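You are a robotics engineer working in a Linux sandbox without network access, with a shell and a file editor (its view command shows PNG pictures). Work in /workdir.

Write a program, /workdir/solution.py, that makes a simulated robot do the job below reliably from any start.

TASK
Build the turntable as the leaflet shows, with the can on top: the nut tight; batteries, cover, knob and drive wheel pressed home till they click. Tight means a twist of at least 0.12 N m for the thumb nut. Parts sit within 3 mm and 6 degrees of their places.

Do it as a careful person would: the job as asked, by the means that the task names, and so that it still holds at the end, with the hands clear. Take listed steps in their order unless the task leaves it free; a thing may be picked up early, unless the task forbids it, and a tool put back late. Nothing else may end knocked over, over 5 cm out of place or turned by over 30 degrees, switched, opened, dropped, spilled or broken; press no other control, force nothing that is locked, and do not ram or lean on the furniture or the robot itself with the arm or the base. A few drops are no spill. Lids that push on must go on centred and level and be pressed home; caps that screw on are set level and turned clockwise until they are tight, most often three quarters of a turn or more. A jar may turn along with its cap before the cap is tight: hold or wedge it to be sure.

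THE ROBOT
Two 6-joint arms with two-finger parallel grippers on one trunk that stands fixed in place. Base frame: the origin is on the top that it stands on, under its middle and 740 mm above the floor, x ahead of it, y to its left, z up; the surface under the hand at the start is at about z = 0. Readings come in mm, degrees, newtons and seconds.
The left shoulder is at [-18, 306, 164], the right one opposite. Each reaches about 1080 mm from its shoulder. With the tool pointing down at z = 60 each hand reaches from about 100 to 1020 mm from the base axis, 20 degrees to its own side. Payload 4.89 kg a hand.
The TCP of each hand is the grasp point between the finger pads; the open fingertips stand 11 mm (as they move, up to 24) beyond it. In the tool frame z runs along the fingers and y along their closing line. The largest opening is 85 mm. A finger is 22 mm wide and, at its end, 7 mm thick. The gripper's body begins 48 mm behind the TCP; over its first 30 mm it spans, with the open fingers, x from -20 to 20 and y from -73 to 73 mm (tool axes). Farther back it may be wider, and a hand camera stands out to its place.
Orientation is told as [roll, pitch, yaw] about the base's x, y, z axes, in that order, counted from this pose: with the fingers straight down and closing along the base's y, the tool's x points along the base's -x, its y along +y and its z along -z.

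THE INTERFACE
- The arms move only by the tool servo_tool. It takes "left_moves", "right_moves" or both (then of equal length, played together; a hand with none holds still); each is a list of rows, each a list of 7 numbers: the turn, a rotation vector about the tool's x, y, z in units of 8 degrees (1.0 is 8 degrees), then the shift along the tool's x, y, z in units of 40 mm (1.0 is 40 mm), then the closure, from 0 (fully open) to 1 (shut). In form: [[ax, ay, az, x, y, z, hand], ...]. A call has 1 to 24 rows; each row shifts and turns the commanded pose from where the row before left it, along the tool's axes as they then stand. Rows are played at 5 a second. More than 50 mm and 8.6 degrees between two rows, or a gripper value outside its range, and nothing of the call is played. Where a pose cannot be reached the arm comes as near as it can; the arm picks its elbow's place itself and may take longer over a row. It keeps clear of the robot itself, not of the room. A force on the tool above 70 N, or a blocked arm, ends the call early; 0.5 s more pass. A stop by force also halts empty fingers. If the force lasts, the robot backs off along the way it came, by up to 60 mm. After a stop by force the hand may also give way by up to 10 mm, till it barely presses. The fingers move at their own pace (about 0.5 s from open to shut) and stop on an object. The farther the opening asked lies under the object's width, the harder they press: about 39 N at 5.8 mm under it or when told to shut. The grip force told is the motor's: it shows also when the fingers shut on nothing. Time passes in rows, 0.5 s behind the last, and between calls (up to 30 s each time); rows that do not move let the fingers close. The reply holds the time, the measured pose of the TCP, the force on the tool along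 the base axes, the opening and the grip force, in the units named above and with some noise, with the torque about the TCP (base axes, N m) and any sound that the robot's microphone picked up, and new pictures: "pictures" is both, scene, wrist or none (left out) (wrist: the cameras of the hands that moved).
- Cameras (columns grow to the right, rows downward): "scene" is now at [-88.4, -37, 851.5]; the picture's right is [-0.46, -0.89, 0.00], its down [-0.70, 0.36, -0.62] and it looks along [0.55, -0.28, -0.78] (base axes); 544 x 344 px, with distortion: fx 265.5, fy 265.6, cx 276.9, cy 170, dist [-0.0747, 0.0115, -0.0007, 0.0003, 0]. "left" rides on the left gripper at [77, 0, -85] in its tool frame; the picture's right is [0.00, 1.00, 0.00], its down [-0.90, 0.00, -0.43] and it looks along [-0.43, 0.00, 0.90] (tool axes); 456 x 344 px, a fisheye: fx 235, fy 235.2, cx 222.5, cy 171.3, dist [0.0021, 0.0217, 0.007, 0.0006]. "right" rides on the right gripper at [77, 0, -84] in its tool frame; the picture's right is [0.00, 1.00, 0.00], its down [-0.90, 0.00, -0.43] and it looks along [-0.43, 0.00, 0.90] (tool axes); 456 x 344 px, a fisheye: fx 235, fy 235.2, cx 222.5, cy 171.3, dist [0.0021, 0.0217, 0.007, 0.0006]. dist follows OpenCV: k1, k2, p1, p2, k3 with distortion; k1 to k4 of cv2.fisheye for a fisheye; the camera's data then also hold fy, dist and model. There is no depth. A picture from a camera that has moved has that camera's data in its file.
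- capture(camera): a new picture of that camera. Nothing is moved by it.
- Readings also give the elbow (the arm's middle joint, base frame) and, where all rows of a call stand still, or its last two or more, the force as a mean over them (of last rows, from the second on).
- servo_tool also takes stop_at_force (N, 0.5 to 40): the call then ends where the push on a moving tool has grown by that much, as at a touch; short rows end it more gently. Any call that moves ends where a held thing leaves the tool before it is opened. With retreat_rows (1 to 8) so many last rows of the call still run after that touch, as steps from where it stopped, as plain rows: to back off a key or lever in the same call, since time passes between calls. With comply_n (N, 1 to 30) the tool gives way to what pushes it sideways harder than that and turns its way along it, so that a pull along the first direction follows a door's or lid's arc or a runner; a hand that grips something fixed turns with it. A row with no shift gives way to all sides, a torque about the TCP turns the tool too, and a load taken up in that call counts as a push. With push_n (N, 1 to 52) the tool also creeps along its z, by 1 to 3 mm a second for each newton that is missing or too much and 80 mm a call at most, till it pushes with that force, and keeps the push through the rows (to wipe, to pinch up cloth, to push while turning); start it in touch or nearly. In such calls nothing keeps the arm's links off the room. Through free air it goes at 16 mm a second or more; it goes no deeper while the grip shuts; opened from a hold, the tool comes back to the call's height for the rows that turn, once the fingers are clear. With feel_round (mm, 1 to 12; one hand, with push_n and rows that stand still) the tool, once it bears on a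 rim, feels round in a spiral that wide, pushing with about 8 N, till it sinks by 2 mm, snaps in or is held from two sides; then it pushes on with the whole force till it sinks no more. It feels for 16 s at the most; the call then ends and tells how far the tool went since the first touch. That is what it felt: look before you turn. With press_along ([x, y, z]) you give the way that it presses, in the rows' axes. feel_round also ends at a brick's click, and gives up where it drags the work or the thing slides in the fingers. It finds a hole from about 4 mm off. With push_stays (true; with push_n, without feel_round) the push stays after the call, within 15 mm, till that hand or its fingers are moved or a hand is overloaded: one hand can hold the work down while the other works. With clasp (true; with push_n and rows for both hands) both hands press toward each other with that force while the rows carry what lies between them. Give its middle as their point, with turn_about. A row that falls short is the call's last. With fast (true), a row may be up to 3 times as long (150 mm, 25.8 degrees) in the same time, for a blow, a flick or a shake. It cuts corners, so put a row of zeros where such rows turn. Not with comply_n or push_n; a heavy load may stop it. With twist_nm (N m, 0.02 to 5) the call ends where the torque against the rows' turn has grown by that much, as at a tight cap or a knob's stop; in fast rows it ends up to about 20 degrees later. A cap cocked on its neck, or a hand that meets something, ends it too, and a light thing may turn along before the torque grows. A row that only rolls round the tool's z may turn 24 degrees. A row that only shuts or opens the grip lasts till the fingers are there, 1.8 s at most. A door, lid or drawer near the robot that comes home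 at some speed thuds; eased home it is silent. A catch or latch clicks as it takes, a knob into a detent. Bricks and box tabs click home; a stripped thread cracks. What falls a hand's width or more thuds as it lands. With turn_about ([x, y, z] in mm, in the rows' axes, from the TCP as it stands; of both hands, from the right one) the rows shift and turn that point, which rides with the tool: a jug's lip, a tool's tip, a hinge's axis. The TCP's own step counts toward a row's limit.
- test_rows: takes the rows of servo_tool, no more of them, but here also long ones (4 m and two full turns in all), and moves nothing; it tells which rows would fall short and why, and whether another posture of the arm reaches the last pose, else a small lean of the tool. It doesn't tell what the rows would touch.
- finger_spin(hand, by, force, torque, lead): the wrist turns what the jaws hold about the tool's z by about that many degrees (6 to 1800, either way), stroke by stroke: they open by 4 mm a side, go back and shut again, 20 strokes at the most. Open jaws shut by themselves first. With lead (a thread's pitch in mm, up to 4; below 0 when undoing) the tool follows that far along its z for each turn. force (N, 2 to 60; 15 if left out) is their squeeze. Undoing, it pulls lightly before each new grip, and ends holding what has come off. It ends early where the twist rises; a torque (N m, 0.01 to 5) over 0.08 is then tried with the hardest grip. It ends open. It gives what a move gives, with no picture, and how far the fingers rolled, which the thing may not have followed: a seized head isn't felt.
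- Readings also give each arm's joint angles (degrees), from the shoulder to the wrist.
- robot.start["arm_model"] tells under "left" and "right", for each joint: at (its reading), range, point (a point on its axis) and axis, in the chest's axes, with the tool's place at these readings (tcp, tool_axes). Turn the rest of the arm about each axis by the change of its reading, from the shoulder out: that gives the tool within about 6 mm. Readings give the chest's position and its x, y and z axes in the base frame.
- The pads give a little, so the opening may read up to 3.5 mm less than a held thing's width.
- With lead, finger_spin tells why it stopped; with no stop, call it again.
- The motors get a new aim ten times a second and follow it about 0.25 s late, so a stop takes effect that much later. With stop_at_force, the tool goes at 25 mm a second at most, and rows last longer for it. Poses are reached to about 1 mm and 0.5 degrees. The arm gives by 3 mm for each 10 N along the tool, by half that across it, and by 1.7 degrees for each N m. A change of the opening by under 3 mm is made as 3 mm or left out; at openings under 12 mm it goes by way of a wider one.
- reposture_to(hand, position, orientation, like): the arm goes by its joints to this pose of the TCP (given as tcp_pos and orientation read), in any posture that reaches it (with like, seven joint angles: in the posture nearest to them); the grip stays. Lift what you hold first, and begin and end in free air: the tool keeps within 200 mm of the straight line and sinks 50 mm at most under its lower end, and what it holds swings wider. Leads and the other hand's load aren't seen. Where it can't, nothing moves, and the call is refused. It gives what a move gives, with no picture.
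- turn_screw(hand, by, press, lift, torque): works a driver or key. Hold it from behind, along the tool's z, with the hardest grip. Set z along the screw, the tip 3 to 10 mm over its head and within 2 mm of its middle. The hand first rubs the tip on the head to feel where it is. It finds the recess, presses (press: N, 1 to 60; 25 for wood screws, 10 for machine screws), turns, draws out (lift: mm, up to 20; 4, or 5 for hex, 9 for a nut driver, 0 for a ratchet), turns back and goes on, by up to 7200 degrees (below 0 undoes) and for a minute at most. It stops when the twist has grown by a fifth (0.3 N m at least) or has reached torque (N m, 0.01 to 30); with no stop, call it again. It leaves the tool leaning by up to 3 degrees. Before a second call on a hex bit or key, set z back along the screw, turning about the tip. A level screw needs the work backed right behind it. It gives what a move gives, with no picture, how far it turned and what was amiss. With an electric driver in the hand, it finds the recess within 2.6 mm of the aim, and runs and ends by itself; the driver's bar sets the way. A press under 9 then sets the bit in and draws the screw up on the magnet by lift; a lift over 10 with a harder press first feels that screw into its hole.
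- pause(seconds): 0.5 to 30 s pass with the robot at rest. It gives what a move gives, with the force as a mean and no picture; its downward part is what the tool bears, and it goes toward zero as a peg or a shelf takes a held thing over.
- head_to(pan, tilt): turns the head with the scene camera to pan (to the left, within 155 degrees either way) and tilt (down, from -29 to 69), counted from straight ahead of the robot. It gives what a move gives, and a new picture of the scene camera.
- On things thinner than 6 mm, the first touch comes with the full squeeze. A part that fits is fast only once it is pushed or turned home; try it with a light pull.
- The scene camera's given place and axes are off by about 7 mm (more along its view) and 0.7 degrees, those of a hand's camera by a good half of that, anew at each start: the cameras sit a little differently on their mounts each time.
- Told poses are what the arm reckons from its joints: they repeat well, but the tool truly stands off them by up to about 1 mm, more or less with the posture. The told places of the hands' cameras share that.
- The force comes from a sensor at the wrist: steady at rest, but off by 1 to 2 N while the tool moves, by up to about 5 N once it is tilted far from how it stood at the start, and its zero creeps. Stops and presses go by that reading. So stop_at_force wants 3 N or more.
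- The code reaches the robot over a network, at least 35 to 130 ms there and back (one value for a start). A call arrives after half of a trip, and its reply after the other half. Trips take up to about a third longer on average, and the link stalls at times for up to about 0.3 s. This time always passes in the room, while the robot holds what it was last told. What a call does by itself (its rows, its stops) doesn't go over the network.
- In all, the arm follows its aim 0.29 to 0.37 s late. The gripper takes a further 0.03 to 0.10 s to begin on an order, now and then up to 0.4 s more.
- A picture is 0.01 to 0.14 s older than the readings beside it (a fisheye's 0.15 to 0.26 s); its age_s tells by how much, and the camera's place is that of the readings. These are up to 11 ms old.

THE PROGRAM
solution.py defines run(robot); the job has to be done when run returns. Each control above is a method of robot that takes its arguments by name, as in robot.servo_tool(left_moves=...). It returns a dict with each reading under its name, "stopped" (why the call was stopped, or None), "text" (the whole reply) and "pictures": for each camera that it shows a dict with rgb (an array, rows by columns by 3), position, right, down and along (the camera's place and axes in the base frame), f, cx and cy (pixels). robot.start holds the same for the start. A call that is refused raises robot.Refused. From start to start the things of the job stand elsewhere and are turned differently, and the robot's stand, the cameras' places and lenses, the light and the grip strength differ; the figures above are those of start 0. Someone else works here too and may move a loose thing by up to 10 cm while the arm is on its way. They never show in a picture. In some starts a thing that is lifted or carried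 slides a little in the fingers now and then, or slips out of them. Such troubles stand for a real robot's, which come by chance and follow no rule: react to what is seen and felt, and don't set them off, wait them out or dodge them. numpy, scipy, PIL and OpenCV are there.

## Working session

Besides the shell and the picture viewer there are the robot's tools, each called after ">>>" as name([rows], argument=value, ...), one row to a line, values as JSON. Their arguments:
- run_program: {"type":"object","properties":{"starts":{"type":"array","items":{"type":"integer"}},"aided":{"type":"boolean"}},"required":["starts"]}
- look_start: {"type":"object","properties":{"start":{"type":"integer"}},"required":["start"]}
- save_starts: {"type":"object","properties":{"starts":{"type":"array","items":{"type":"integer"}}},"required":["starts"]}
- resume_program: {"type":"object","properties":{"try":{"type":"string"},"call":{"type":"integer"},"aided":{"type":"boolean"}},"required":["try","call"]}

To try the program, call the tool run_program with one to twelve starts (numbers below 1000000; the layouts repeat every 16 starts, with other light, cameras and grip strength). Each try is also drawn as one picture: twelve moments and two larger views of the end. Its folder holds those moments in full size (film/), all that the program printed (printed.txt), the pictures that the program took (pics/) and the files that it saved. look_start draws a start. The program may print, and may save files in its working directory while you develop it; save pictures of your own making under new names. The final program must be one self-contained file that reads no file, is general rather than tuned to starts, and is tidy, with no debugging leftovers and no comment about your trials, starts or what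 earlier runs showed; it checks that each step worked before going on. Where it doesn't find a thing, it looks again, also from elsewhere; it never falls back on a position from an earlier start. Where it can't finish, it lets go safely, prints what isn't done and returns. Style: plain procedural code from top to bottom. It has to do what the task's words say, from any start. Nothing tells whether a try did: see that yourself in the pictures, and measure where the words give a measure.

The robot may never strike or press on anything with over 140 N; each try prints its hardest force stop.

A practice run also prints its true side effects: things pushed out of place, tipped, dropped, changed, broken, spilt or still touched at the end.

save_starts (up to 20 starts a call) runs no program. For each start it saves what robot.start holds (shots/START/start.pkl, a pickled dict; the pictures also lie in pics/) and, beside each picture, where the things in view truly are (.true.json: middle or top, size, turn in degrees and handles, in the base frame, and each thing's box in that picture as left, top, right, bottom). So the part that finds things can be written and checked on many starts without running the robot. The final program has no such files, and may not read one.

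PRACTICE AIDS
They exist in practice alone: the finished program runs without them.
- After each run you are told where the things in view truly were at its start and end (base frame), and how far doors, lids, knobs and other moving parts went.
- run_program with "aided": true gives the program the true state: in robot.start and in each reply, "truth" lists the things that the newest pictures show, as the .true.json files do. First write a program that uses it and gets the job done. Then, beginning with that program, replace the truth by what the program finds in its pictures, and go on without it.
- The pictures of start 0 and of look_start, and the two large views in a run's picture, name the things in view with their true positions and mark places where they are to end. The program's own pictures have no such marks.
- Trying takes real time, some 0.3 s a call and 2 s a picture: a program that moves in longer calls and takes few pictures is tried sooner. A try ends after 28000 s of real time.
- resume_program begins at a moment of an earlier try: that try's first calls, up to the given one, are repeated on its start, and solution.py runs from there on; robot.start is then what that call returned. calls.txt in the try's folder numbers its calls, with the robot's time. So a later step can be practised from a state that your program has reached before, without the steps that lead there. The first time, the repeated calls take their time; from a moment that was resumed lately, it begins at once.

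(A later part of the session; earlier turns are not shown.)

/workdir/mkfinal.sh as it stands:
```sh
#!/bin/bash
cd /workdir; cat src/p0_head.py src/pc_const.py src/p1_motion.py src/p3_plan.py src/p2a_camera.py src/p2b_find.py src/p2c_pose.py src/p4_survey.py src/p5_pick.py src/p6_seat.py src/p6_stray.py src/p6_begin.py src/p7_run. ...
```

>>> run_program(starts=[80,81,82,83,84,85,87,88,89,91,92,102])

```text
start 80: the program ran to its end; ended at 1171 s after 714 calls; force stops 0; side effects: none; picture: runs/040_start80/film.png
truly, at the start (base frame, mm): turntable base middle [306.0, -493.0, 40.0], turned -97.0 degrees; motor middle [148.0, -558.0, 21.0], turned 168.0 degrees; roller middle [243.0, -156.0, 16.0], turned -88.0 degrees; roller middle [245.0, -200.0, 16.0], turned -88.0 degrees; roller middle [247.0, -244.0, 16.0], turned -88.0 degrees; roller middle [249.0, -288.0, 16.0], turned -88.0 degrees; ball bearing middle [160.0, -702.0, 5.0], turned -169.0 degrees; platter middle [381.0, -208.0, 11.0], turned 172.0 degrees; plinth middle [395.0, -743.0, 20.0], turned -176.0 degrees; display can middle [480.0, -824.0, 64.0], turned -102.0 degrees; battery middle [180.0, -181.0, 15.0], turned -88.0 degrees; battery middle [184.0, -269.0, 15.0], turned -88.0 degrees; battery cover middle [367.0, -855.0, 8.0], turned -107.0 degrees; speed knob middle [254.0, -732.0, 9.0], turned -180.0 degrees; drive wheel middle [264.0, -783.0, 6.0], turned -153.0 degrees; thumb nut middle [247.0, -680.0, 6.0], turned 164.0 degrees
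truly, at the end (base frame, mm): turntable base middle [290.0, -489.0, 40.0], turned -96.0 degrees; roller middle [290.0, -485.0, 41.0], turned 84.0 degrees; roller middle [300.0, -385.0, 41.0], turned 85.0 degrees; roller middle [246.0, -430.0, 41.0], turned 175.0 degrees; roller middle [345.0, -439.0, 41.0], turned 174.0 degrees; platter middle [295.0, -435.0, 60.0], turned 77.0 degrees; plinth middle [295.0, -435.0, 77.0], turned 163.0 degrees; display can middle [294.0, -435.0, 154.0], turned -78.0 degrees; battery middle [331.0, -582.0, 21.0], turned -96.0 degrees; battery middle [306.0, -580.0, 21.0], turned -96.0 degrees; battery cover middle [319.0, -581.0, 38.0], turned -96.0 degrees; speed knob middle [233.0, -572.0, 43.0], turned -155.0 degrees; drive wheel middle [345.0, -500.0, 52.0], turned -112.0 degrees; thumb nut middle [295.0, -435.0, 78.0], turned -107.0 degrees; trivet leaflet middle [569.0, 317.0, 133.0], turned -89.0 degrees; turntable leaflet middle [556.0, -535.0, 133.0], turned -94.0 degrees
Trouble: the cover slipped out.
Trouble: the bearing slipped out.
done

start 81: the program ran to its end; ended at 1000 s after 602 calls; force stops 0; side effects: none; picture: runs/040_start81/film.png
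truly, at the start (base frame, mm): turntable base middle [312.0, -486.0, 40.0], turned -85.0 degrees; motor middle [328.0, -676.0, 21.0], turned -168.0 degrees; ball bearing middle [177.0, -672.0, 5.0], turned -173.0 degrees; platter middle [501.0, -232.0, 11.0], turned 153.0 degrees; plinth middle [368.0, -753.0, 20.0], turned 178.0 degrees; display can middle [406.0, -865.0, 64.0], turned -88.0 degrees; battery middle [133.0, -173.0, 15.0], turned -84.0 degrees; battery middle [143.0, -261.0, 15.0], turned -84.0 degrees; battery cover middle [307.0, -847.0, 8.0], turned -92.0 degrees; speed knob middle [202.0, -749.0, 9.0], turned 161.0 degrees; drive wheel middle [148.0, -749.0, 6.0], turned 163.0 degrees; thumb nut middle [252.0, -702.0, 6.0], turned -146.0 degrees; trivet frame middle [342.0, 59.0, 6.0], turned -92.0 degrees; turntable leaflet middle [561.0, -624.0, 133.0], turned -92.0 degrees; trivet leaflet middle [594.0, 290.0, 133.0], turned -92.0 degrees; long black tile middle [215.0, 6.0, 4.0], turned -87.0 degrees
truly, at the end (base frame, mm): turntable base middle [311.0, -485.0, 40.0], turned -84.0 degrees; platter middle [306.0, -431.0, 60.0], turned 83.0 degrees; plinth middle [306.0, -431.0, 77.0], turned -177.0 degrees; display can middle [305.0, -431.0, 154.0], turned -67.0 degrees; battery cover middle [358.0, -569.0, 38.0], turned -85.0 degrees; speed knob middle [272.0, -578.0, 43.0], turned 121.0 degrees; trivet leaflet middle [594.0, 290.0, 133.0], turned -92.0 degrees; trivet base middle [306.0, 315.0, 9.0], turned -92.0 degrees; turntable leaflet middle [561.0, -624.0, 133.0], turned -92.0 degrees; parts board middle [166.0, -214.0, 5.0], turned -84.0 degrees; trivet frame middle [342.0, 59.0, 6.0], turned -92.0 degrees; long beige tile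 middle [219.0, 114.0, 4.0], turned -90.0 degrees; long grey tile middle [401.0, 497.0, 4.0], turned -87.0 degrees
done

start 82: the program ran to its end; ended at 892 s after 582 calls; force stops 0; side effects: none; picture: runs/040_start82/film.png
truly, at the start (base frame, mm): turntable base middle [332.0, -526.0, 40.0], turned -86.0 degrees; motor middle [188.0, -589.0, 21.0], turned 175.0 degrees; roller middle [307.0, -204.0, 16.0], turned -97.0 degrees; roller middle [302.0, -248.0, 16.0], turned -97.0 degrees; roller middle [296.0, -291.0, 16.0], turned -97.0 degrees; roller middle [291.0, -335.0, 16.0], turned -97.0 degrees; ball bearing middle [326.0, -700.0, 5.0], turned -166.0 degrees; platter middle [464.0, -202.0, 11.0], turned -156.0 degrees; plinth middle [421.0, -716.0, 20.0], turned 178.0 degrees; display can middle [434.0, -794.0, 64.0], turned -92.0 degrees; battery middle [241.0, -218.0, 15.0], turned -97.0 degrees; battery middle [230.0, -306.0, 15.0], turned -97.0 degrees; battery cover middle [320.0, -859.0, 8.0], turned -120.0 degrees; speed knob middle [339.0, -746.0, 9.0], turned -172.0 degrees; drive wheel middle [230.0, -782.0, 6.0], turned -156.0 degrees; thumb nut middle [198.0, -655.0, 6.0], turned 152.0 degrees
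truly, at the end (base frame, mm): turntable base middle [331.0, -525.0, 40.0], turned -86.0 degrees; roller middle [323.0, -420.0, 41.0], turned 94.0 degrees; roller middle [277.0, -474.0, 41.0], turned -176.0 degrees; roller middle [377.0, -467.0, 41.0], turned -176.0 degrees; roller middle [331.0, -521.0, 41.0], turned 94.0 degrees; platter middle [327.0, -471.0, 60.0], turned 148.0 degrees; plinth middle [327.0, -471.0, 77.0], turned 167.0 degrees; display can middle [326.0, -471.0, 154.0], turned -73.0 degrees; battery middle [387.0, -610.0, 21.0], turned -86.0 degrees; battery middle [362.0, -611.0, 21.0], turned -86.0 degrees; battery cover middle [375.0, -610.0, 38.0], turned -86.0 degrees; speed knob middle [289.0, -616.0, 43.0], turned -172.0 degrees; trivet leaflet middle [569.0, 299.0, 133.0], turned -88.0 degrees; trivet base middle [280.0, 306.0, 9.0], turned -88.0 degrees; turntable leaflet middle [603.0, -545.0, 133.0], turned -79.0 degrees; parts board middle [264.0, -265.0, 5.0], turned -97.0 degrees
done

start 83: the program ran to its end; ended at 1011 s after 601 calls; force stops 0; side effects: none; picture: runs/040_start83/film.png
truly, at the start (base frame, mm): turntable base middle [340.0, -469.0, 40.0], turned -75.0 degrees; motor middle [201.0, -580.0, 21.0], turned -179.0 degrees; roller middle [322.0, -131.0, 16.0], turned -91.0 degrees; roller middle [321.0, -175.0, 16.0], turned -91.0 degrees; roller middle [320.0, -219.0, 16.0], turned -91.0 degrees; roller middle [319.0, -263.0, 16.0], turned -91.0 degrees; ball bearing middle [199.0, -701.0, 5.0], turned -172.0 degrees; platter middle [578.0, -232.0, 11.0], turned -174.0 degrees; plinth middle [478.0, -702.0, 20.0], turned 178.0 degrees; display can middle [465.0, -785.0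, 64.0], turned -68.0 degrees; battery middle [257.0, -151.0, 15.0], turned -91.0 degrees; battery middle [256.0, -239.0, 15.0], turned -91.0 degrees; battery cover middle [372.0, -822.0, 8.0], turned -76.0 degrees; speed knob middle [288.0, -762.0, 9.0], turned -157.0 degrees; drive wheel middle [214.0, -746.0, 6.0], turned -170.0 degrees; thumb nut middle [408.0, -691.0, 6.0], turned -147.0 degrees
truly, at the end (base frame, mm): turntable base middle [339.0, -469.0, 40.0], turned -75.0 degrees; roller middle [312.0, -368.0, 41.0], turned 105.0 degrees; roller middle [337.0, -464.0, 41.0], turned 105.0 degrees; roller middle [374.0, -403.0, 41.0], turned -165.0 degrees; roller middle [277.0, -428.0, 41.0], turned -165.0 degrees; platter middle [325.0, -416.0, 60.0], turned 96.0 degrees; plinth middle [325.0, -415.0, 77.0], turned -151.0 degrees; display can middle [324.0, -415.0, 154.0], turned -38.0 degrees; battery middle [411.0, -541.0, 21.0], turned -75.0 degrees; battery middle [386.0, -547.0, 21.0], turned -75.0 degrees; battery cover middle [399.0, -544.0, 38.0], turned -75.0 degrees; speed knob middle [315.0, -566.0, 43.0], turned -128.0 degrees; thumb nut middle [325.0, -416.0, 78.0], turned -140.0 degrees; trivet leaflet middle [569.0, 341.0, 133.0], turned -86.0 degrees; trivet base middle [280.0, 336.0, 9.0], turned -86.0 degrees; parts board middle [287.0, -196.0, 5.0], turned -91.0 degrees
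Trouble: the knob is not where it was.
done

start 84: the program ran to its end; ended at 969 s after 591 calls; force stops 0; side effects: none; picture: runs/040_start84/film.png
truly, at the start (base frame, mm): turntable base middle [326.0, -529.0, 40.0], turned -105.0 degrees; motor middle [77.0, -654.0, 21.0], turned -178.0 degrees; roller middle [214.0, -149.0, 16.0], turned -59.0 degrees; roller middle [236.0, -187.0, 16.0], turned -59.0 degrees; roller middle [259.0, -225.0, 16.0], turned -59.0 degrees; roller middle [282.0, -262.0, 16.0], turned -59.0 degrees; ball bearing middle [122.0, -847.0, 5.0], turned 175.0 degrees; platter middle [456.0, -249.0, 11.0], turned 169.0 degrees; plinth middle [359.0, -745.0, 20.0], turned 137.0 degrees; display can middle [388.0, -838.0, 64.0], turned -76.0 degrees; battery middle [170.0, -201.0, 15.0], turned -59.0 degrees; battery middle [216.0, -277.0, 15.0], turned -59.0 degrees; battery cover middle [269.0, -887.0, 8.0], turned -78.0 degrees; speed knob middle [113.0, -729.0, 9.0], turned -180.0 degrees; drive wheel middle [289.0, -730.0, 6.0], turned -176.0 degrees; thumb nut middle [192.0, -736.0, 6.0], turned -175.0 degrees
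truly, at the end (base frame, mm): turntable base middle [324.0, -528.0, 40.0], turned -105.0 degrees; roller middle [351.0, -427.0, 41.0], turned 74.0 degrees; roller middle [326.0, -523.0, 41.0], turned -105.0 degrees; roller middle [387.0, -487.0, 41.0], turned -14.0 degrees; roller middle [290.0, -463.0, 41.0], turned -15.0 degrees; platter middle [338.0, -475.0, 60.0], turned 140.0 degrees; plinth middle [338.0, -475.0, 77.0], turned -147.0 degrees; display can middle [338.0, -474.0, 154.0], turned -60.0 degrees; battery middle [351.0, -626.0, 21.0], turned -105.0 degrees; battery middle [327.0, -620.0, 21.0], turned -105.0 degrees; battery cover middle [339.0, -623.0, 38.0], turned -105.0 degrees; speed knob middle [256.0, -602.0, 43.0], turned -149.0 degrees; drive wheel middle [377.0, -548.0, 52.0], turned -176.0 degrees; trivet leaflet middle [608.0, 244.0, 133.0], turned -94.0 degrees; trivet base middle [321.0, 280.0, 9.0], turned -94.0 degrees; turntable leaflet middle [578.0, -635.0, 133.0], turned -90.0 degrees
done

start 85: the program ran to its end; ended at 1061 s after 610 calls; force stops 0; side effects: none; picture: runs/040_start85/film.png
truly, at the start (base frame, mm): turntable base middle [298.0, -490.0, 40.0], turned -101.0 degrees; motor middle [145.0, -630.0, 21.0], turned -149.0 degrees; roller middle [308.0, -160.0, 16.0], turned -112.0 degrees; roller middle [291.0, -201.0, 16.0], turned -112.0 degrees; roller middle [275.0, -242.0, 16.0], turned -112.0 degrees; roller middle [258.0, -283.0, 16.0], turned -112.0 degrees; ball bearing middle [315.0, -689.0, 5.0], turned -151.0 degrees; platter middle [463.0, -211.0, 11.0], turned -148.0 degrees; plinth middle [389.0, -720.0, 20.0], turned 154.0 degrees; display can middle [519.0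, -812.0, 64.0], turned -101.0 degrees; battery middle [240.0, -157.0, 15.0], turned -112.0 degrees; battery middle [207.0, -238.0, 15.0], turned -112.0 degrees; battery cover middle [319.0, -848.0, 8.0], turned -113.0 degrees; speed knob middle [292.0, -757.0, 9.0], turned 176.0 degrees; drive wheel middle [200.0, -756.0, 6.0], turned 163.0 degrees; thumb nut middle [215.0, -694.0, 6.0], turned 154.0 degrees
truly, at the end (base frame, mm): turntable base middle [297.0, -489.0, 40.0], turned -101.0 degrees; roller middle [298.0, -484.0, 41.0], turned 80.0 degrees; roller middle [316.0, -386.0, 41.0], turned 80.0 degrees; roller middle [258.0, -426.0, 41.0], turned 170.0 degrees; roller middle [357.0, -445.0, 41.0], turned 169.0 degrees; platter middle [307.0, -435.0, 60.0], turned 141.0 degrees; plinth middle [308.0, -435.0, 77.0], turned 173.0 degrees; display can middle [308.0, -435.0, 154.0], turned -81.0 degrees; battery middle [330.0, -585.0, 21.0], turned -100.0 degrees; battery middle [306.0, -580.0, 21.0], turned -101.0 degrees; battery cover middle [318.0, -582.0, 38.0], turned -101.0 degrees; speed knob middle [234.0, -566.0, 43.0], turned 151.0 degrees; drive wheel middle [351.0, -504.0, 52.0], turned -67.0 degrees; trivet leaflet middle [585.0, 304.0, 133.0], turned -89.0 degrees; trivet base middle [297.0, 316.0, 9.0], turned -89.0 degrees; parts board middle [253.0, -209.0, 5.0], turned -112.0 degrees
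Trouble: the wheel is not where it was.
done

start 87: the program ran to its end; ended at 966 s after 594 calls; force stops 0; side effects: none; picture: runs/040_start87/film.png
truly, at the start (base frame, mm): turntable base middle [309.0, -487.0, 40.0], turned -105.0 degrees; motor middle [252.0, -698.0, 21.0], turned -172.0 degrees; roller middle [218.0, -136.0, 16.0], turned -77.0 degrees; roller middle [229.0, -179.0, 16.0], turned -77.0 degrees; roller middle [239.0, -222.0, 16.0], turned -77.0 degrees; roller middle [249.0, -265.0, 16.0], turned -77.0 degrees; ball bearing middle [166.0, -791.0, 5.0], turned 168.0 degrees; platter middle [377.0, -193.0, 11.0], turned 178.0 degrees; plinth middle [372.0, -737.0, 20.0], turned -164.0 degrees; display can middle [459.0, -790.0, 64.0], turned -129.0 degrees; battery middle [161.0, -172.0, 15.0], turned -77.0 degrees; battery middle [181.0, -258.0, 15.0], turned -77.0 degrees; battery cover middle [323.0, -869.0, 8.0], turned -108.0 degrees; speed knob middle [340.0, -676.0, 9.0], turned -179.0 degrees; drive wheel middle [181.0, -735.0, 6.0], turned -155.0 degrees; thumb nut middle [201.0, -688.0, 6.0], turned 169.0 degrees
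truly, at the end (base frame, mm): turntable base middle [309.0, -486.0, 40.0], turned -105.0 degrees; roller middle [310.0, -482.0, 41.0], turned 75.0 degrees; roller middle [336.0, -385.0, 41.0], turned 75.0 degrees; roller middle [371.0, -446.0, 41.0], turned 165.0 degrees; roller middle [274.0, -421.0, 41.0], turned -16.0 degrees; platter middle [323.0, -433.0, 60.0], turned 133.0 degrees; plinth middle [323.0, -433.0, 77.0], turned -118.0 degrees; display can middle [323.0, -433.0, 154.0], turned -99.0 degrees; battery middle [335.0, -584.0, 21.0], turned -105.0 degrees; battery middle [310.0, -578.0, 21.0], turned -105.0 degrees; battery cover middle [322.0, -581.0, 38.0], turned -105.0 degrees; speed knob middle [239.0, -559.0, 43.0], turned -134.0 degrees; drive wheel middle [361.0, -506.0, 52.0], turned -110.0 degrees; trivet leaflet middle [566.0, 315.0, 133.0], turned -89.0 degrees; trivet base middle [277.0, 324.0, 9.0], turned -89.0 degrees; turntable leaflet middle [624.0, -536.0, 133.0], turned -90.0 degrees
done

start 88: the program ran to its end; ended at 1009 s after 619 calls; force stops 0; side effects: none; picture: runs/040_start88/film.png
truly, at the start (base frame, mm): turntable base middle [364.0, -474.0, 40.0], turned -99.0 degrees; motor middle [179.0, -626.0, 21.0], turned -179.0 degrees; roller middle [281.0, -135.0, 16.0], turned -105.0 degrees; roller middle [269.0, -178.0, 16.0], turned -105.0 degrees; roller middle [257.0, -220.0, 16.0], turned -105.0 degrees; roller middle [246.0, -262.0, 16.0], turned -105.0 degrees; ball bearing middle [129.0, -668.0, 5.0], turned 167.0 degrees; platter middle [466.0, -184.0, 11.0], turned 160.0 degrees; plinth middle [419.0, -683.0, 20.0], turned 162.0 degrees; display can middle [524.0,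 -785.0, 64.0], turned -123.0 degrees; battery middle [213.0, -139.0, 15.0], turned -105.0 degrees; battery middle [190.0, -224.0, 15.0], turned -105.0 degrees; battery cover middle [399.0, -840.0, 8.0], turned -68.0 degrees; speed knob middle [336.0, -759.0, 9.0], turned -170.0 degrees; drive wheel middle [215.0, -764.0, 6.0], turned -155.0 degrees; thumb nut middle [301.0, -680.0, 6.0], turned 158.0 degrees
truly, at the end (base frame, mm): turntable base middle [363.0, -473.0, 40.0], turned -99.0 degrees; roller middle [363.0, -468.0, 41.0], turned 81.0 degrees; roller middle [379.0, -369.0, 41.0], turned 81.0 degrees; roller middle [420.0, -426.0, 41.0], turned 171.0 degrees; roller middle [321.0, -411.0, 41.0], turned 171.0 degrees; platter middle [371.0, -419.0, 60.0], turned 122.0 degrees; plinth middle [371.0, -419.0, 77.0], turned -162.0 degrees; display can middle [371.0, -418.0, 154.0], turned -87.0 degrees; battery middle [399.0, -567.0, 21.0], turned -99.0 degrees; battery middle [374.0, -564.0, 21.0], turned -99.0 degrees; battery cover middle [387.0, -566.0, 38.0], turned -99.0 degrees; speed knob middle [302.0, -552.0, 43.0], turned -150.0 degrees; drive wheel middle [418.0, -487.0, 52.0], turned -124.0 degrees; thumb nut middle [371.0, -418.0, 78.0], turned -144.0 degrees; trivet leaflet middle [549.0, 340.0, 133.0], turned -87.0 degrees; turntable leaflet middle [601.0, -520.0, 133.0], turned -86.0 degrees
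Trouble: the wheel is not where it was.
done

start 89: the program ran to its end; ended at 977 s after 590 calls; force stops 0; side effects: none; picture: runs/040_start89/film.png
truly, at the start (base frame, mm): turntable base middle [329.0, -482.0, 40.0], turned -106.0 degrees; motor middle [150.0, -647.0, 21.0], turned -160.0 degrees; roller middle [261.0, -146.0, 16.0], turned -99.0 degrees; roller middle [255.0, -190.0, 16.0], turned -99.0 degrees; roller middle [248.0, -233.0, 16.0], turned -99.0 degrees; roller middle [241.0, -277.0, 16.0], turned -99.0 degrees; ball bearing middle [209.0, -736.0, 5.0], turned 150.0 degrees; platter middle [381.0, -153.0, 11.0], turned -175.0 degrees; plinth middle [407.0, -697.0, 20.0], turned 171.0 degrees; display can middle [457.0, -769.0, 64.0], turned -83.0 degrees; battery middle [195.0, -158.0, 15.0], turned -99.0 degrees; battery middle [181.0, -245.0, 15.0], turned -99.0 degrees; battery cover middle [323.0, -859.0, 8.0], turned -88.0 degrees; speed knob middle [260.0, -753.0, 9.0], turned 179.0 degrees; drive wheel middle [332.0, -790.0, 6.0], turned 161.0 degrees; thumb nut middle [241.0, -682.0, 6.0], turned -176.0 degrees
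truly, at the end (base frame, mm): turntable base middle [328.0, -481.0, 40.0], turned -105.0 degrees; roller middle [329.0, -476.0, 41.0], turned 75.0 degrees; roller middle [355.0, -380.0, 41.0], turned 75.0 degrees; roller middle [293.0, -415.0, 41.0], turned 165.0 degrees; roller middle [391.0, -441.0, 41.0], turned 165.0 degrees; platter middle [342.0, -428.0, 60.0], turned 140.0 degrees; plinth middle [341.0, -428.0, 77.0], turned -114.0 degrees; display can middle [341.0, -429.0, 154.0], turned -53.0 degrees; battery middle [354.0, -580.0, 21.0], turned -105.0 degrees; battery middle [329.0, -573.0, 21.0], turned -105.0 degrees; battery cover middle [342.0, -576.0, 38.0], turned -105.0 degrees; speed knob middle [258.0, -554.0, 43.0], turned 178.0 degrees; drive wheel middle [380.0, -501.0, 52.0], turned -154.0 degrees; thumb nut middle [342.0, -428.0, 78.0], turned -127.0 degrees; trivet leaflet middle [560.0, 332.0, 133.0], turned -87.0 degrees; trivet base middle [271.0, 333.0, 9.0], turned -87.0 degrees
done

start 91: the program ran to its end; ended at 925 s after 556 calls; force stops 0; side effects: none; picture: runs/040_start91/film.png
truly, at the start (base frame, mm): turntable base middle [325.0, -467.0, 40.0], turned -93.0 degrees; motor middle [177.0, -645.0, 21.0], turned 171.0 degrees; roller middle [274.0, -111.0, 16.0], turned -81.0 degrees; roller middle [282.0, -155.0, 16.0], turned -81.0 degrees; roller middle [289.0, -198.0, 16.0], turned -81.0 degrees; roller middle [296.0, -241.0, 16.0], turned -81.0 degrees; ball bearing middle [165.0, -693.0, 5.0], turned 157.0 degrees; platter middle [459.0, -174.0, 11.0], turned 146.0 degrees; plinth middle [400.0, -689.0, 20.0], turned -146.0 degrees; display can middle [460.0, -772.0, 64.0],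 turned -111.0 degrees; battery middle [215.0, -143.0, 15.0], turned -81.0 degrees; battery middle [229.0, -230.0, 15.0], turned -81.0 degrees; battery cover middle [341.0, -806.0, 8.0], turned -97.0 degrees; speed knob middle [243.0, -688.0, 9.0], turned -158.0 degrees; drive wheel middle [269.0, -785.0, 6.0], turned 157.0 degrees; thumb nut middle [325.0, -649.0, 6.0], turned -157.0 degrees
truly, at the end (base frame, mm): turntable base middle [324.0, -466.0, 40.0], turned -92.0 degrees; roller middle [325.0, -462.0, 41.0], turned 88.0 degrees; roller middle [328.0, -361.0, 41.0], turned 88.0 degrees; roller middle [377.0, -413.0, 41.0], turned 178.0 degrees; roller middle [277.0, -409.0, 41.0], turned 177.0 degrees; platter middle [327.0, -411.0, 60.0], turned 99.0 degrees; plinth middle [326.0, -411.0, 77.0], turned -163.0 degrees; display can middle [326.0, -410.0, 154.0], turned -83.0 degrees; battery middle [372.0, -556.0, 21.0], turned -92.0 degrees; battery middle [346.0, -555.0, 21.0], turned -92.0 degrees; battery cover middle [359.0, -555.0, 38.0], turned -92.0 degrees; speed knob middle [273.0, -552.0, 43.0], turned -144.0 degrees; drive wheel middle [381.0, -473.0, 52.0], turned -160.0 degrees; trivet leaflet middle [562.0, 334.0, 133.0], turned -88.0 degrees; trivet base middle [273.0, 337.0, 9.0], turned -88.0 degrees; turntable leaflet middle [615.0, -514.0, 133.0], turned -93.0 degrees
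done

start 92: the program ran to its end; ended at 1049 s after 638 calls; force stops 0; side effects: none; picture: runs/040_start92/film.png
truly, at the start (base frame, mm): turntable base middle [327.0, -493.0, 40.0], turned -98.0 degrees; motor middle [178.0, -679.0, 21.0], turned 152.0 degrees; roller middle [255.0, -138.0, 16.0], turned -99.0 degrees; roller middle [248.0, -181.0, 16.0], turned -99.0 degrees; roller middle [242.0, -225.0, 16.0], turned -99.0 degrees; roller middle [235.0, -268.0, 16.0], turned -99.0 degrees; ball bearing middle [110.0, -780.0, 5.0], turned -156.0 degrees; platter middle [416.0, -236.0, 11.0], turned -173.0 degrees; plinth middle [390.0, -741.0, 20.0], turned 154.0 degrees; display can middle [392.0, -850.0, 64.0], turned -104.0 degrees; battery middle [188.0, -149.0, 15.0], turned -99.0 degrees; battery middle [175.0, -236.0, 15.0], turned -99.0 degrees; battery cover middle [268.0, -877.0, 8.0], turned -91.0 degrees; speed knob middle [278.0, -680.0, 9.0], turned -161.0 degrees; drive wheel middle [114.0, -723.0, 6.0], turned 152.0 degrees; thumb nut middle [330.0, -676.0, 6.0], turned -178.0 degrees
truly, at the end (base frame, mm): turntable base middle [325.0, -492.0, 40.0], turned -97.0 degrees; roller middle [326.0, -487.0, 41.0], turned 83.0 degrees; roller middle [339.0, -388.0, 41.0], turned 83.0 degrees; roller middle [382.0, -443.0, 41.0], turned 173.0 degrees; roller middle [283.0, -431.0, 41.0], turned 173.0 degrees; platter middle [332.0, -437.0, 60.0], turned 135.0 degrees; plinth middle [332.0, -438.0, 77.0], turned 176.0 degrees; display can middle [332.0, -438.0, 154.0], turned -81.0 degrees; battery middle [365.0, -585.0, 21.0], turned -97.0 degrees; battery middle [340.0, -582.0, 21.0], turned -98.0 degrees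; battery cover middle [352.0, -584.0, 38.0], turned -97.0 degrees; speed knob middle [267.0, -573.0, 43.0], turned 162.0 degrees; drive wheel middle [380.0, -504.0, 52.0], turned -140.0 degrees; thumb nut middle [332.0, -437.0, 78.0], turned -135.0 degrees; trivet leaflet middle [558.0, 303.0, 133.0], turned -89.0 degrees; trivet base middle [269.0, 311.0, 9.0], turned -89.0 degrees
Trouble: the battery 1 slipped out.
Trouble: the cover is not where it was.
done

start 102: the program ran to its end; ended at 945 s after 605 calls; force stops 0; side effects: none; picture: runs/040_start102/film.png
truly, at the start (base frame, mm): turntable base middle [283.0, -513.0, 40.0], turned -80.0 degrees; motor middle [63.0, -604.0, 21.0], turned -170.0 degrees; roller middle [262.0, -126.0, 16.0], turned -88.0 degrees; roller middle [264.0, -170.0, 16.0], turned -88.0 degrees; roller middle [265.0, -214.0, 16.0], turned -88.0 degrees; roller middle [266.0, -258.0, 16.0], turned -88.0 degrees; ball bearing middle [83.0, -708.0, 5.0], turned -156.0 degrees; platter middle [382.0, -212.0, 11.0], turned 177.0 degrees; plinth middle [322.0, -765.0, 20.0], turned 160.0 degrees; display can middle [354.0, -879.0, 64.0], turned -80.0 degrees; battery middle [199.0, -150.0, 15.0], turned -88.0 degrees; battery middle [201.0, -238.0, 15.0], turned -88.0 degrees; battery cover middle [244.0, -870.0, 8.0], turned -92.0 degrees; speed knob middle [124.0, -627.0, 9.0], turned -163.0 degrees; drive wheel middle [257.0, -701.0, 6.0], turned -179.0 degrees; thumb nut middle [199.0, -703.0, 6.0], turned -173.0 degrees
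truly, at the end (base frame, mm): turntable base middle [297.0, -516.0, 40.0], turned -83.0 degrees; roller middle [284.0, -411.0, 41.0], turned 97.0 degrees; roller middle [296.0, -511.0, 41.0], turned 97.0 degrees; roller middle [340.0, -455.0, 41.0], turned -173.0 degrees; roller middle [241.0, -467.0, 41.0], turned -173.0 degrees; platter middle [290.0, -461.0, 60.0], turned 79.0 degrees; plinth middle [291.0, -461.0, 77.0], turned 152.0 degrees; display can middle [290.0, -461.0, 154.0], turned -44.0 degrees; battery middle [357.0, -597.0, 21.0], turned -83.0 degrees; battery middle [332.0, -600.0, 21.0], turned -83.0 degrees; battery cover middle [345.0, -598.0, 38.0], turned -83.0 degrees; speed knob middle [259.0, -609.0, 43.0], turned -156.0 degrees; drive wheel middle [353.0, -514.0, 52.0], turned -157.0 degrees; thumb nut middle [290.0, -461.0, 78.0], turned -164.0 degrees; trivet leaflet middle [592.0, 269.0, 133.0], turned -93.0 degrees; turntable leaflet middle [518.0, -587.0, 133.0], turned -94.0 degrees
done
```

```bash
cd /workdir; python summ.py 040 | cut -c1-420; cat > chk.py <<'E'
# per try: clicks heard and the nut's stop
import sys,glob,re
for f in sorted(sum((glob.glob('runs/%s*/log.txt'%a) for a in sys.argv[1:]),[])):
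    t=open(f).read()
    P=re.findall(r'pressed (\D+(?: \d)?) (-?\d+\.\d) \[(.*?)\] (\w+)',t)
    print(f.split('/')[1],' '.join('%s:%s/%d%s'%(n[:3],h,float(p.split()[2]),'c' if c=='True' else '') for n,h,p,c in P),sum(map(float,re.findall(r'fingers rolled: ([\d.]+)',t))),t.count('rose to the torque'))
E
python chk.py 039 040
```

```text
040_start102 [12]drawn 216.9007786927757 [-7.4 0.8 -2.1]
040_start80 [11]calibrate 0.0 [ 302.6 -490.4 -92.8] | [23]drawn 219.19700406832726 [-7.1 2. -1.4] | [32]in seat battery 2 [0.83] [-0.4 -4.4] 1.0499999999999972 | [38]TROUBLE the cover slipped out [ 355.5 -785.5 81.5 -105.6 -0.3 0.1] | [76]TROUBLE the bearing slipped out [ 294.2 -434.1 121.7 -65.9 0.2 -0.2]
040_start81 
040_start82 [11]calibrate 0.63 [ 332. -525.3 -86.4]
040_start83 [21]TROUBLE the knob is not where it was [ 287.9 -762.4 50.6 -75. 0. 0. ] | [81]in seat can [0.55] [0. 0.3] 0.0
040_start84 [71]in seat can [0.57] [0. 0.9] 0.0
040_start85 [15]in seat battery 1 [0.86] [0.6 4.5] 0.0 | [33]TROUBLE the wheel is not where it was [ 200.2 -757.1 44.3 -89.9 0.1 -0. ]
040_start87 
040_start88 [33]TROUBLE the wheel is not where it was [ 215.1 -764.6 44.9 -90. 0. -0.1] | [65]in seat bearing [0.59] [-0.1 -0.2] 0.0
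040_start89 [30]pressed motor -1.0 [-2.7 2. 12.6] False | [35]base 0.62 [ 2.7 5.2 -0.8]
040_start91 [71]in seat can [0.56] [0. 0.6] 0.0
040_start92 [13]TROUBLE the battery 1 slipped out [ 187.5 -150.5 56.7 81.7 -0.1 -0.1] | [35]TROUBLE the cover is not where it was [ 267.7 -876.5 49.9 -90.6 -0. 0. ]
039_start64 bat:0.0/12c bat:0.2/12c kno:0.0/16c cov:0.1/20c mot:-0.4/11 whe:-0.2/14c bea:0.0/38 nut:-0.5/7 2153.0 2
039_start65 bat:0.2/12c bat:0.1/11c kno:0.3/16c cov:-0.1/21c mot:0.0/11 whe:-0.2/23c bea:-0.1/35 nut:-0.2/6 2146.0 2
039_start66 bat:0.1/10c bat:0.2/11c kno:0.5/24c cov:0.2/15c mot:-0.6/10 whe:-0.4/21c bea:0.0/39 nut:-0.2/4 2153.0 2
039_start67 bat:0.0/10c bat:-0.1/11c kno:0.0/20c cov:-0.1/20c mot:-0.4/12 whe:-0.7/28c bea:-0.1/37 nut:-0.3/6 2154.0 2
039_start69 bat:-0.1/14c bat:0.2/11c kno:0.0/21c cov:0.0/15c mot:-0.5/11 whe:-0.3/24c bea:0.0/36 nut:-0.5/6 2150.0 2
039_start71 bat:0.4/10c bat:0.2/12c kno:0.2/22c cov:0.3/15c mot:-0.3/11 whe:-0.2/23c bea:0.3/39 nut:-0.5/6 2151.0 2
039_start72 bat:0.2/11c bat:0.1/11c kno:0.3/15c cov:0.3/18c mot:-0.3/11 whe:-0.4/22c bea:0.0/36 nut:-0.4/6 2157.0 2
039_start73 bat:0.3/12c bat:0.1/10c kno:0.4/15c cov:0.1/14c mot:-0.2/11 whe:-0.2/21c bea:0.1/36 nut:-0.5/6 2141.0 2
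039_start75 bat:0.3/10c bat:0.4/10c kno:0.3/24c cov:0.1/20c mot:-0.5/11 whe:-0.1/17c bea:0.1/35 nut:-0.4/5 2154.0 2
039_start79 bat:0.3/11c bat:0.3/11c kno:0.3/13c cov:0.4/21c mot:-0.1/12 whe:-0.2/17c bea:0.2/38 nut:-0.4/5 2141.0 2
039_start93 bat:0.1/11c bat:0.5/12c kno:0.3/27c cov:0.1/21c mot:-0.5/10 whe:-0.3/16c bea:0.0/38 nut:-0.3/5 2165.0 2
039_start94 bat:0.3/15c bat:0.4/11c kno:0.4/15c cov:0.3/19c mot:-0.3/11 whe:-0.2/21c bea:0.0/39 nut:-0.1/6 2153.0 2
040_start102 bat:0.8/10c bat:0.6/13c kno:0.5/16c cov:0.5/25c mot:-0.1/12 whe:0.1/26c bea:0.4/35 nut:0.0/6 2139.0 2
040_start80 bat:0.1/11c bat:0.1/12c kno:0.0/27c cov:0.1/20c mot:-0.2/12 whe:-0.5/23c bea:0.1/40 nut:-0.6/5 2129.0 2
040_start81 bat:-0.1/11c bat:0.1/11c kno:0.1/16c cov:0.0/27c mot:-0.4/12 whe:-0.5/23c bea:-0.1/40 nut:-0.5/6 2141.0 2
040_start82 bat:-0.1/12c bat:0.3/11c kno:0.0/25c cov:0.0/20c mot:-0.5/11 whe:-0.4/22c bea:-0.1/39 nut:-0.5/6 2158.0 2
040_start83 bat:0.1/10c bat:-0.2/11c kno:-0.1/26c cov:-0.1/19c mot:-0.5/11 whe:0.0/15c bea:-0.1/35 nut:-0.4/5 2152.0 2
040_start84 bat:0.2/12c bat:0.1/12c kno:0.0/26c cov:0.1/26c mot:-0.5/11 whe:-0.3/14c bea:0.0/39 nut:-0.9/6 2151.0 2
040_start85 bat:0.5/10c bat:0.6/11c kno:0.6/23c cov:0.5/15c mot:-0.1/11 whe:0.0/23c bea:0.5/38 nut:-0.1/6 2150.0 2
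040_start87 bat:0.9/11c bat:0.7/15c kno:0.5/26c cov:0.6/26c mot:0.2/11 whe:0.5/14c bea:0.5/40 nut:0.0/6 2151.0 2
040_start88 bat:0.0/12c bat:0.3/11c kno:0.2/15c cov:0.2/20c mot:-0.6/12 whe:-0.7/21c bea:-0.1/37 nut:-0.6/6 2159.0 2
040_start89 bat:-0.3/10c bat:-0.2/12c kno:-0.3/26c cov:-0.2/15c mot:-1.0/12 whe:-0.8/14c bea:-0.4/40 nut:-0.9/7 2153.0 2
040_start91 bat:0.2/11c bat:0.3/11c kno:0.1/27c cov:-0.1/20c mot:-0.4/12 whe:-0.3/27c bea:-0.1/37 nut:-0.6/6 2150.0 2
040_start92 bat:0.1/11c bat:0.0/12c kno:-0.1/26c cov:0.0/20c mot:-0.5/11 whe:-0.4/23c bea:-0.1/39 nut:-0.6/6 2182.0 2
```

View /workdir/runs/040_start81/film.png

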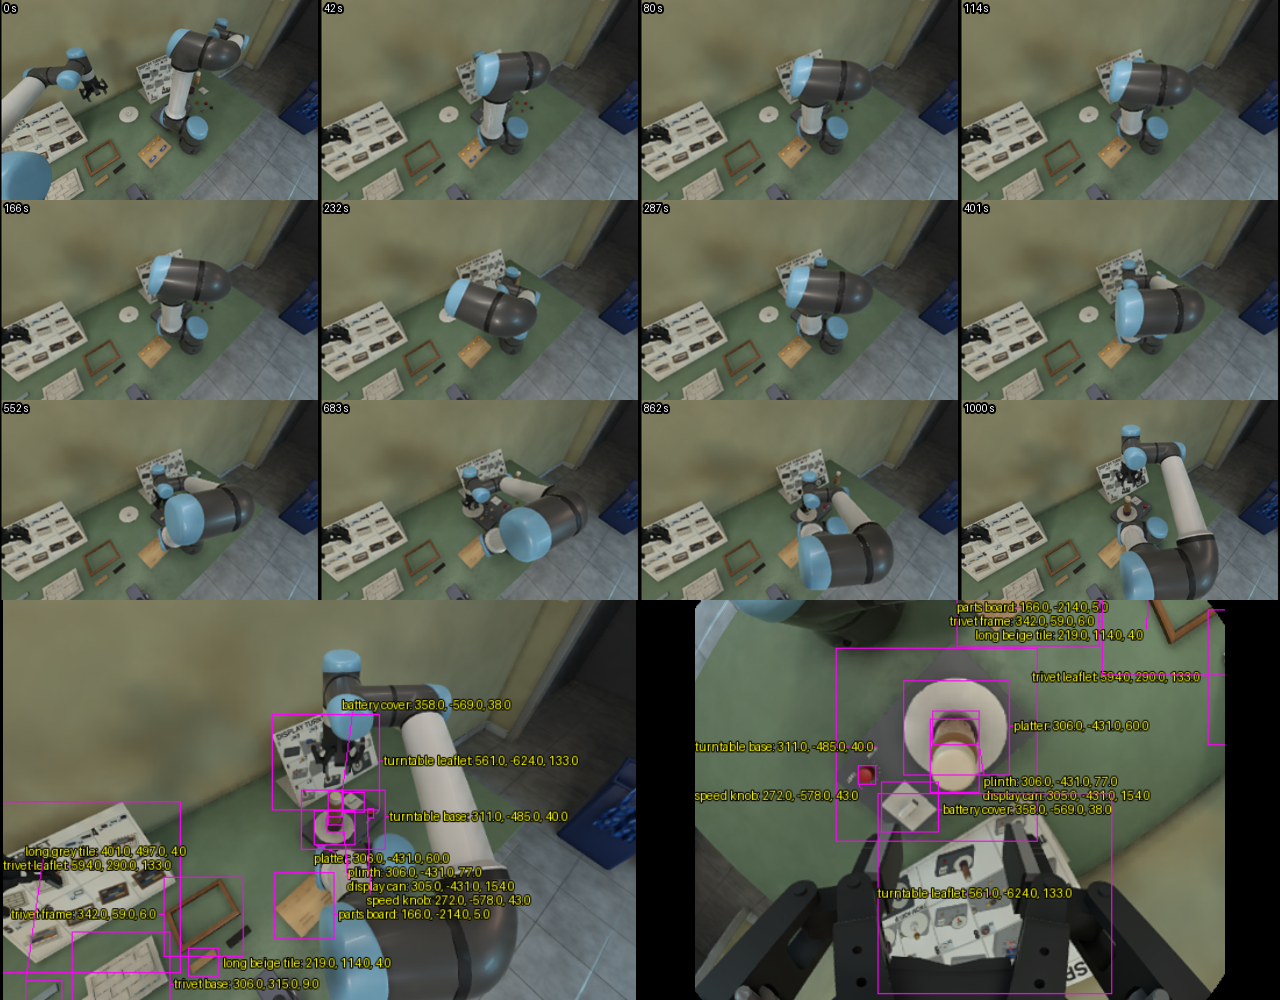

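```bash
cd /workdir && ./mkfinal.sh && cp solution.py final_041.py && cp -r src src_v7 && tail -32 solution.py
```

```text
 1563  9882 74563 solution.py
                return
        except (Trouble, rig.robot.Refused) as trouble:
            print(f'Trouble: {trouble}.')
            troubled = True
        rig.fitted.discard(name)
    raise Trouble(f'the {name} could not be fitted')


def begin(robot):
    start = robot.start
    rig.robot, rig.reading, rig.clicked = robot, start, False
    rig.things, rig.fitted, rig.strays, rig.faults, rig.held = {}, set(), set(), set(), None
    rig.mount, rig.table, rig.misses = np.zeros(6), None, []
    rig.opening, rig.pose, rig.trust = 85.0, measured(), 4
    rig.shoulder = np.array(start['arm_model']['right']['point'][0]) + start['chest position']
    park_left_arm(start)


def run(robot):
    begin(robot)
    try:
        survey()
        for name in SEATS:
            fit(name)
        print('The turntable is built, with the can on top.')
    except (Trouble, robot.Refused) as trouble:
        print(f'Stopped: {trouble}. Not fitted: {", ".join(name for name in SEATS if name not in rig.fitted)}.')
    try:
        free_hand()
        lift(40)
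    except (Trouble, robot.Refused) as trouble:
        print(f'The hand could not be drawn up: {trouble}.')
```

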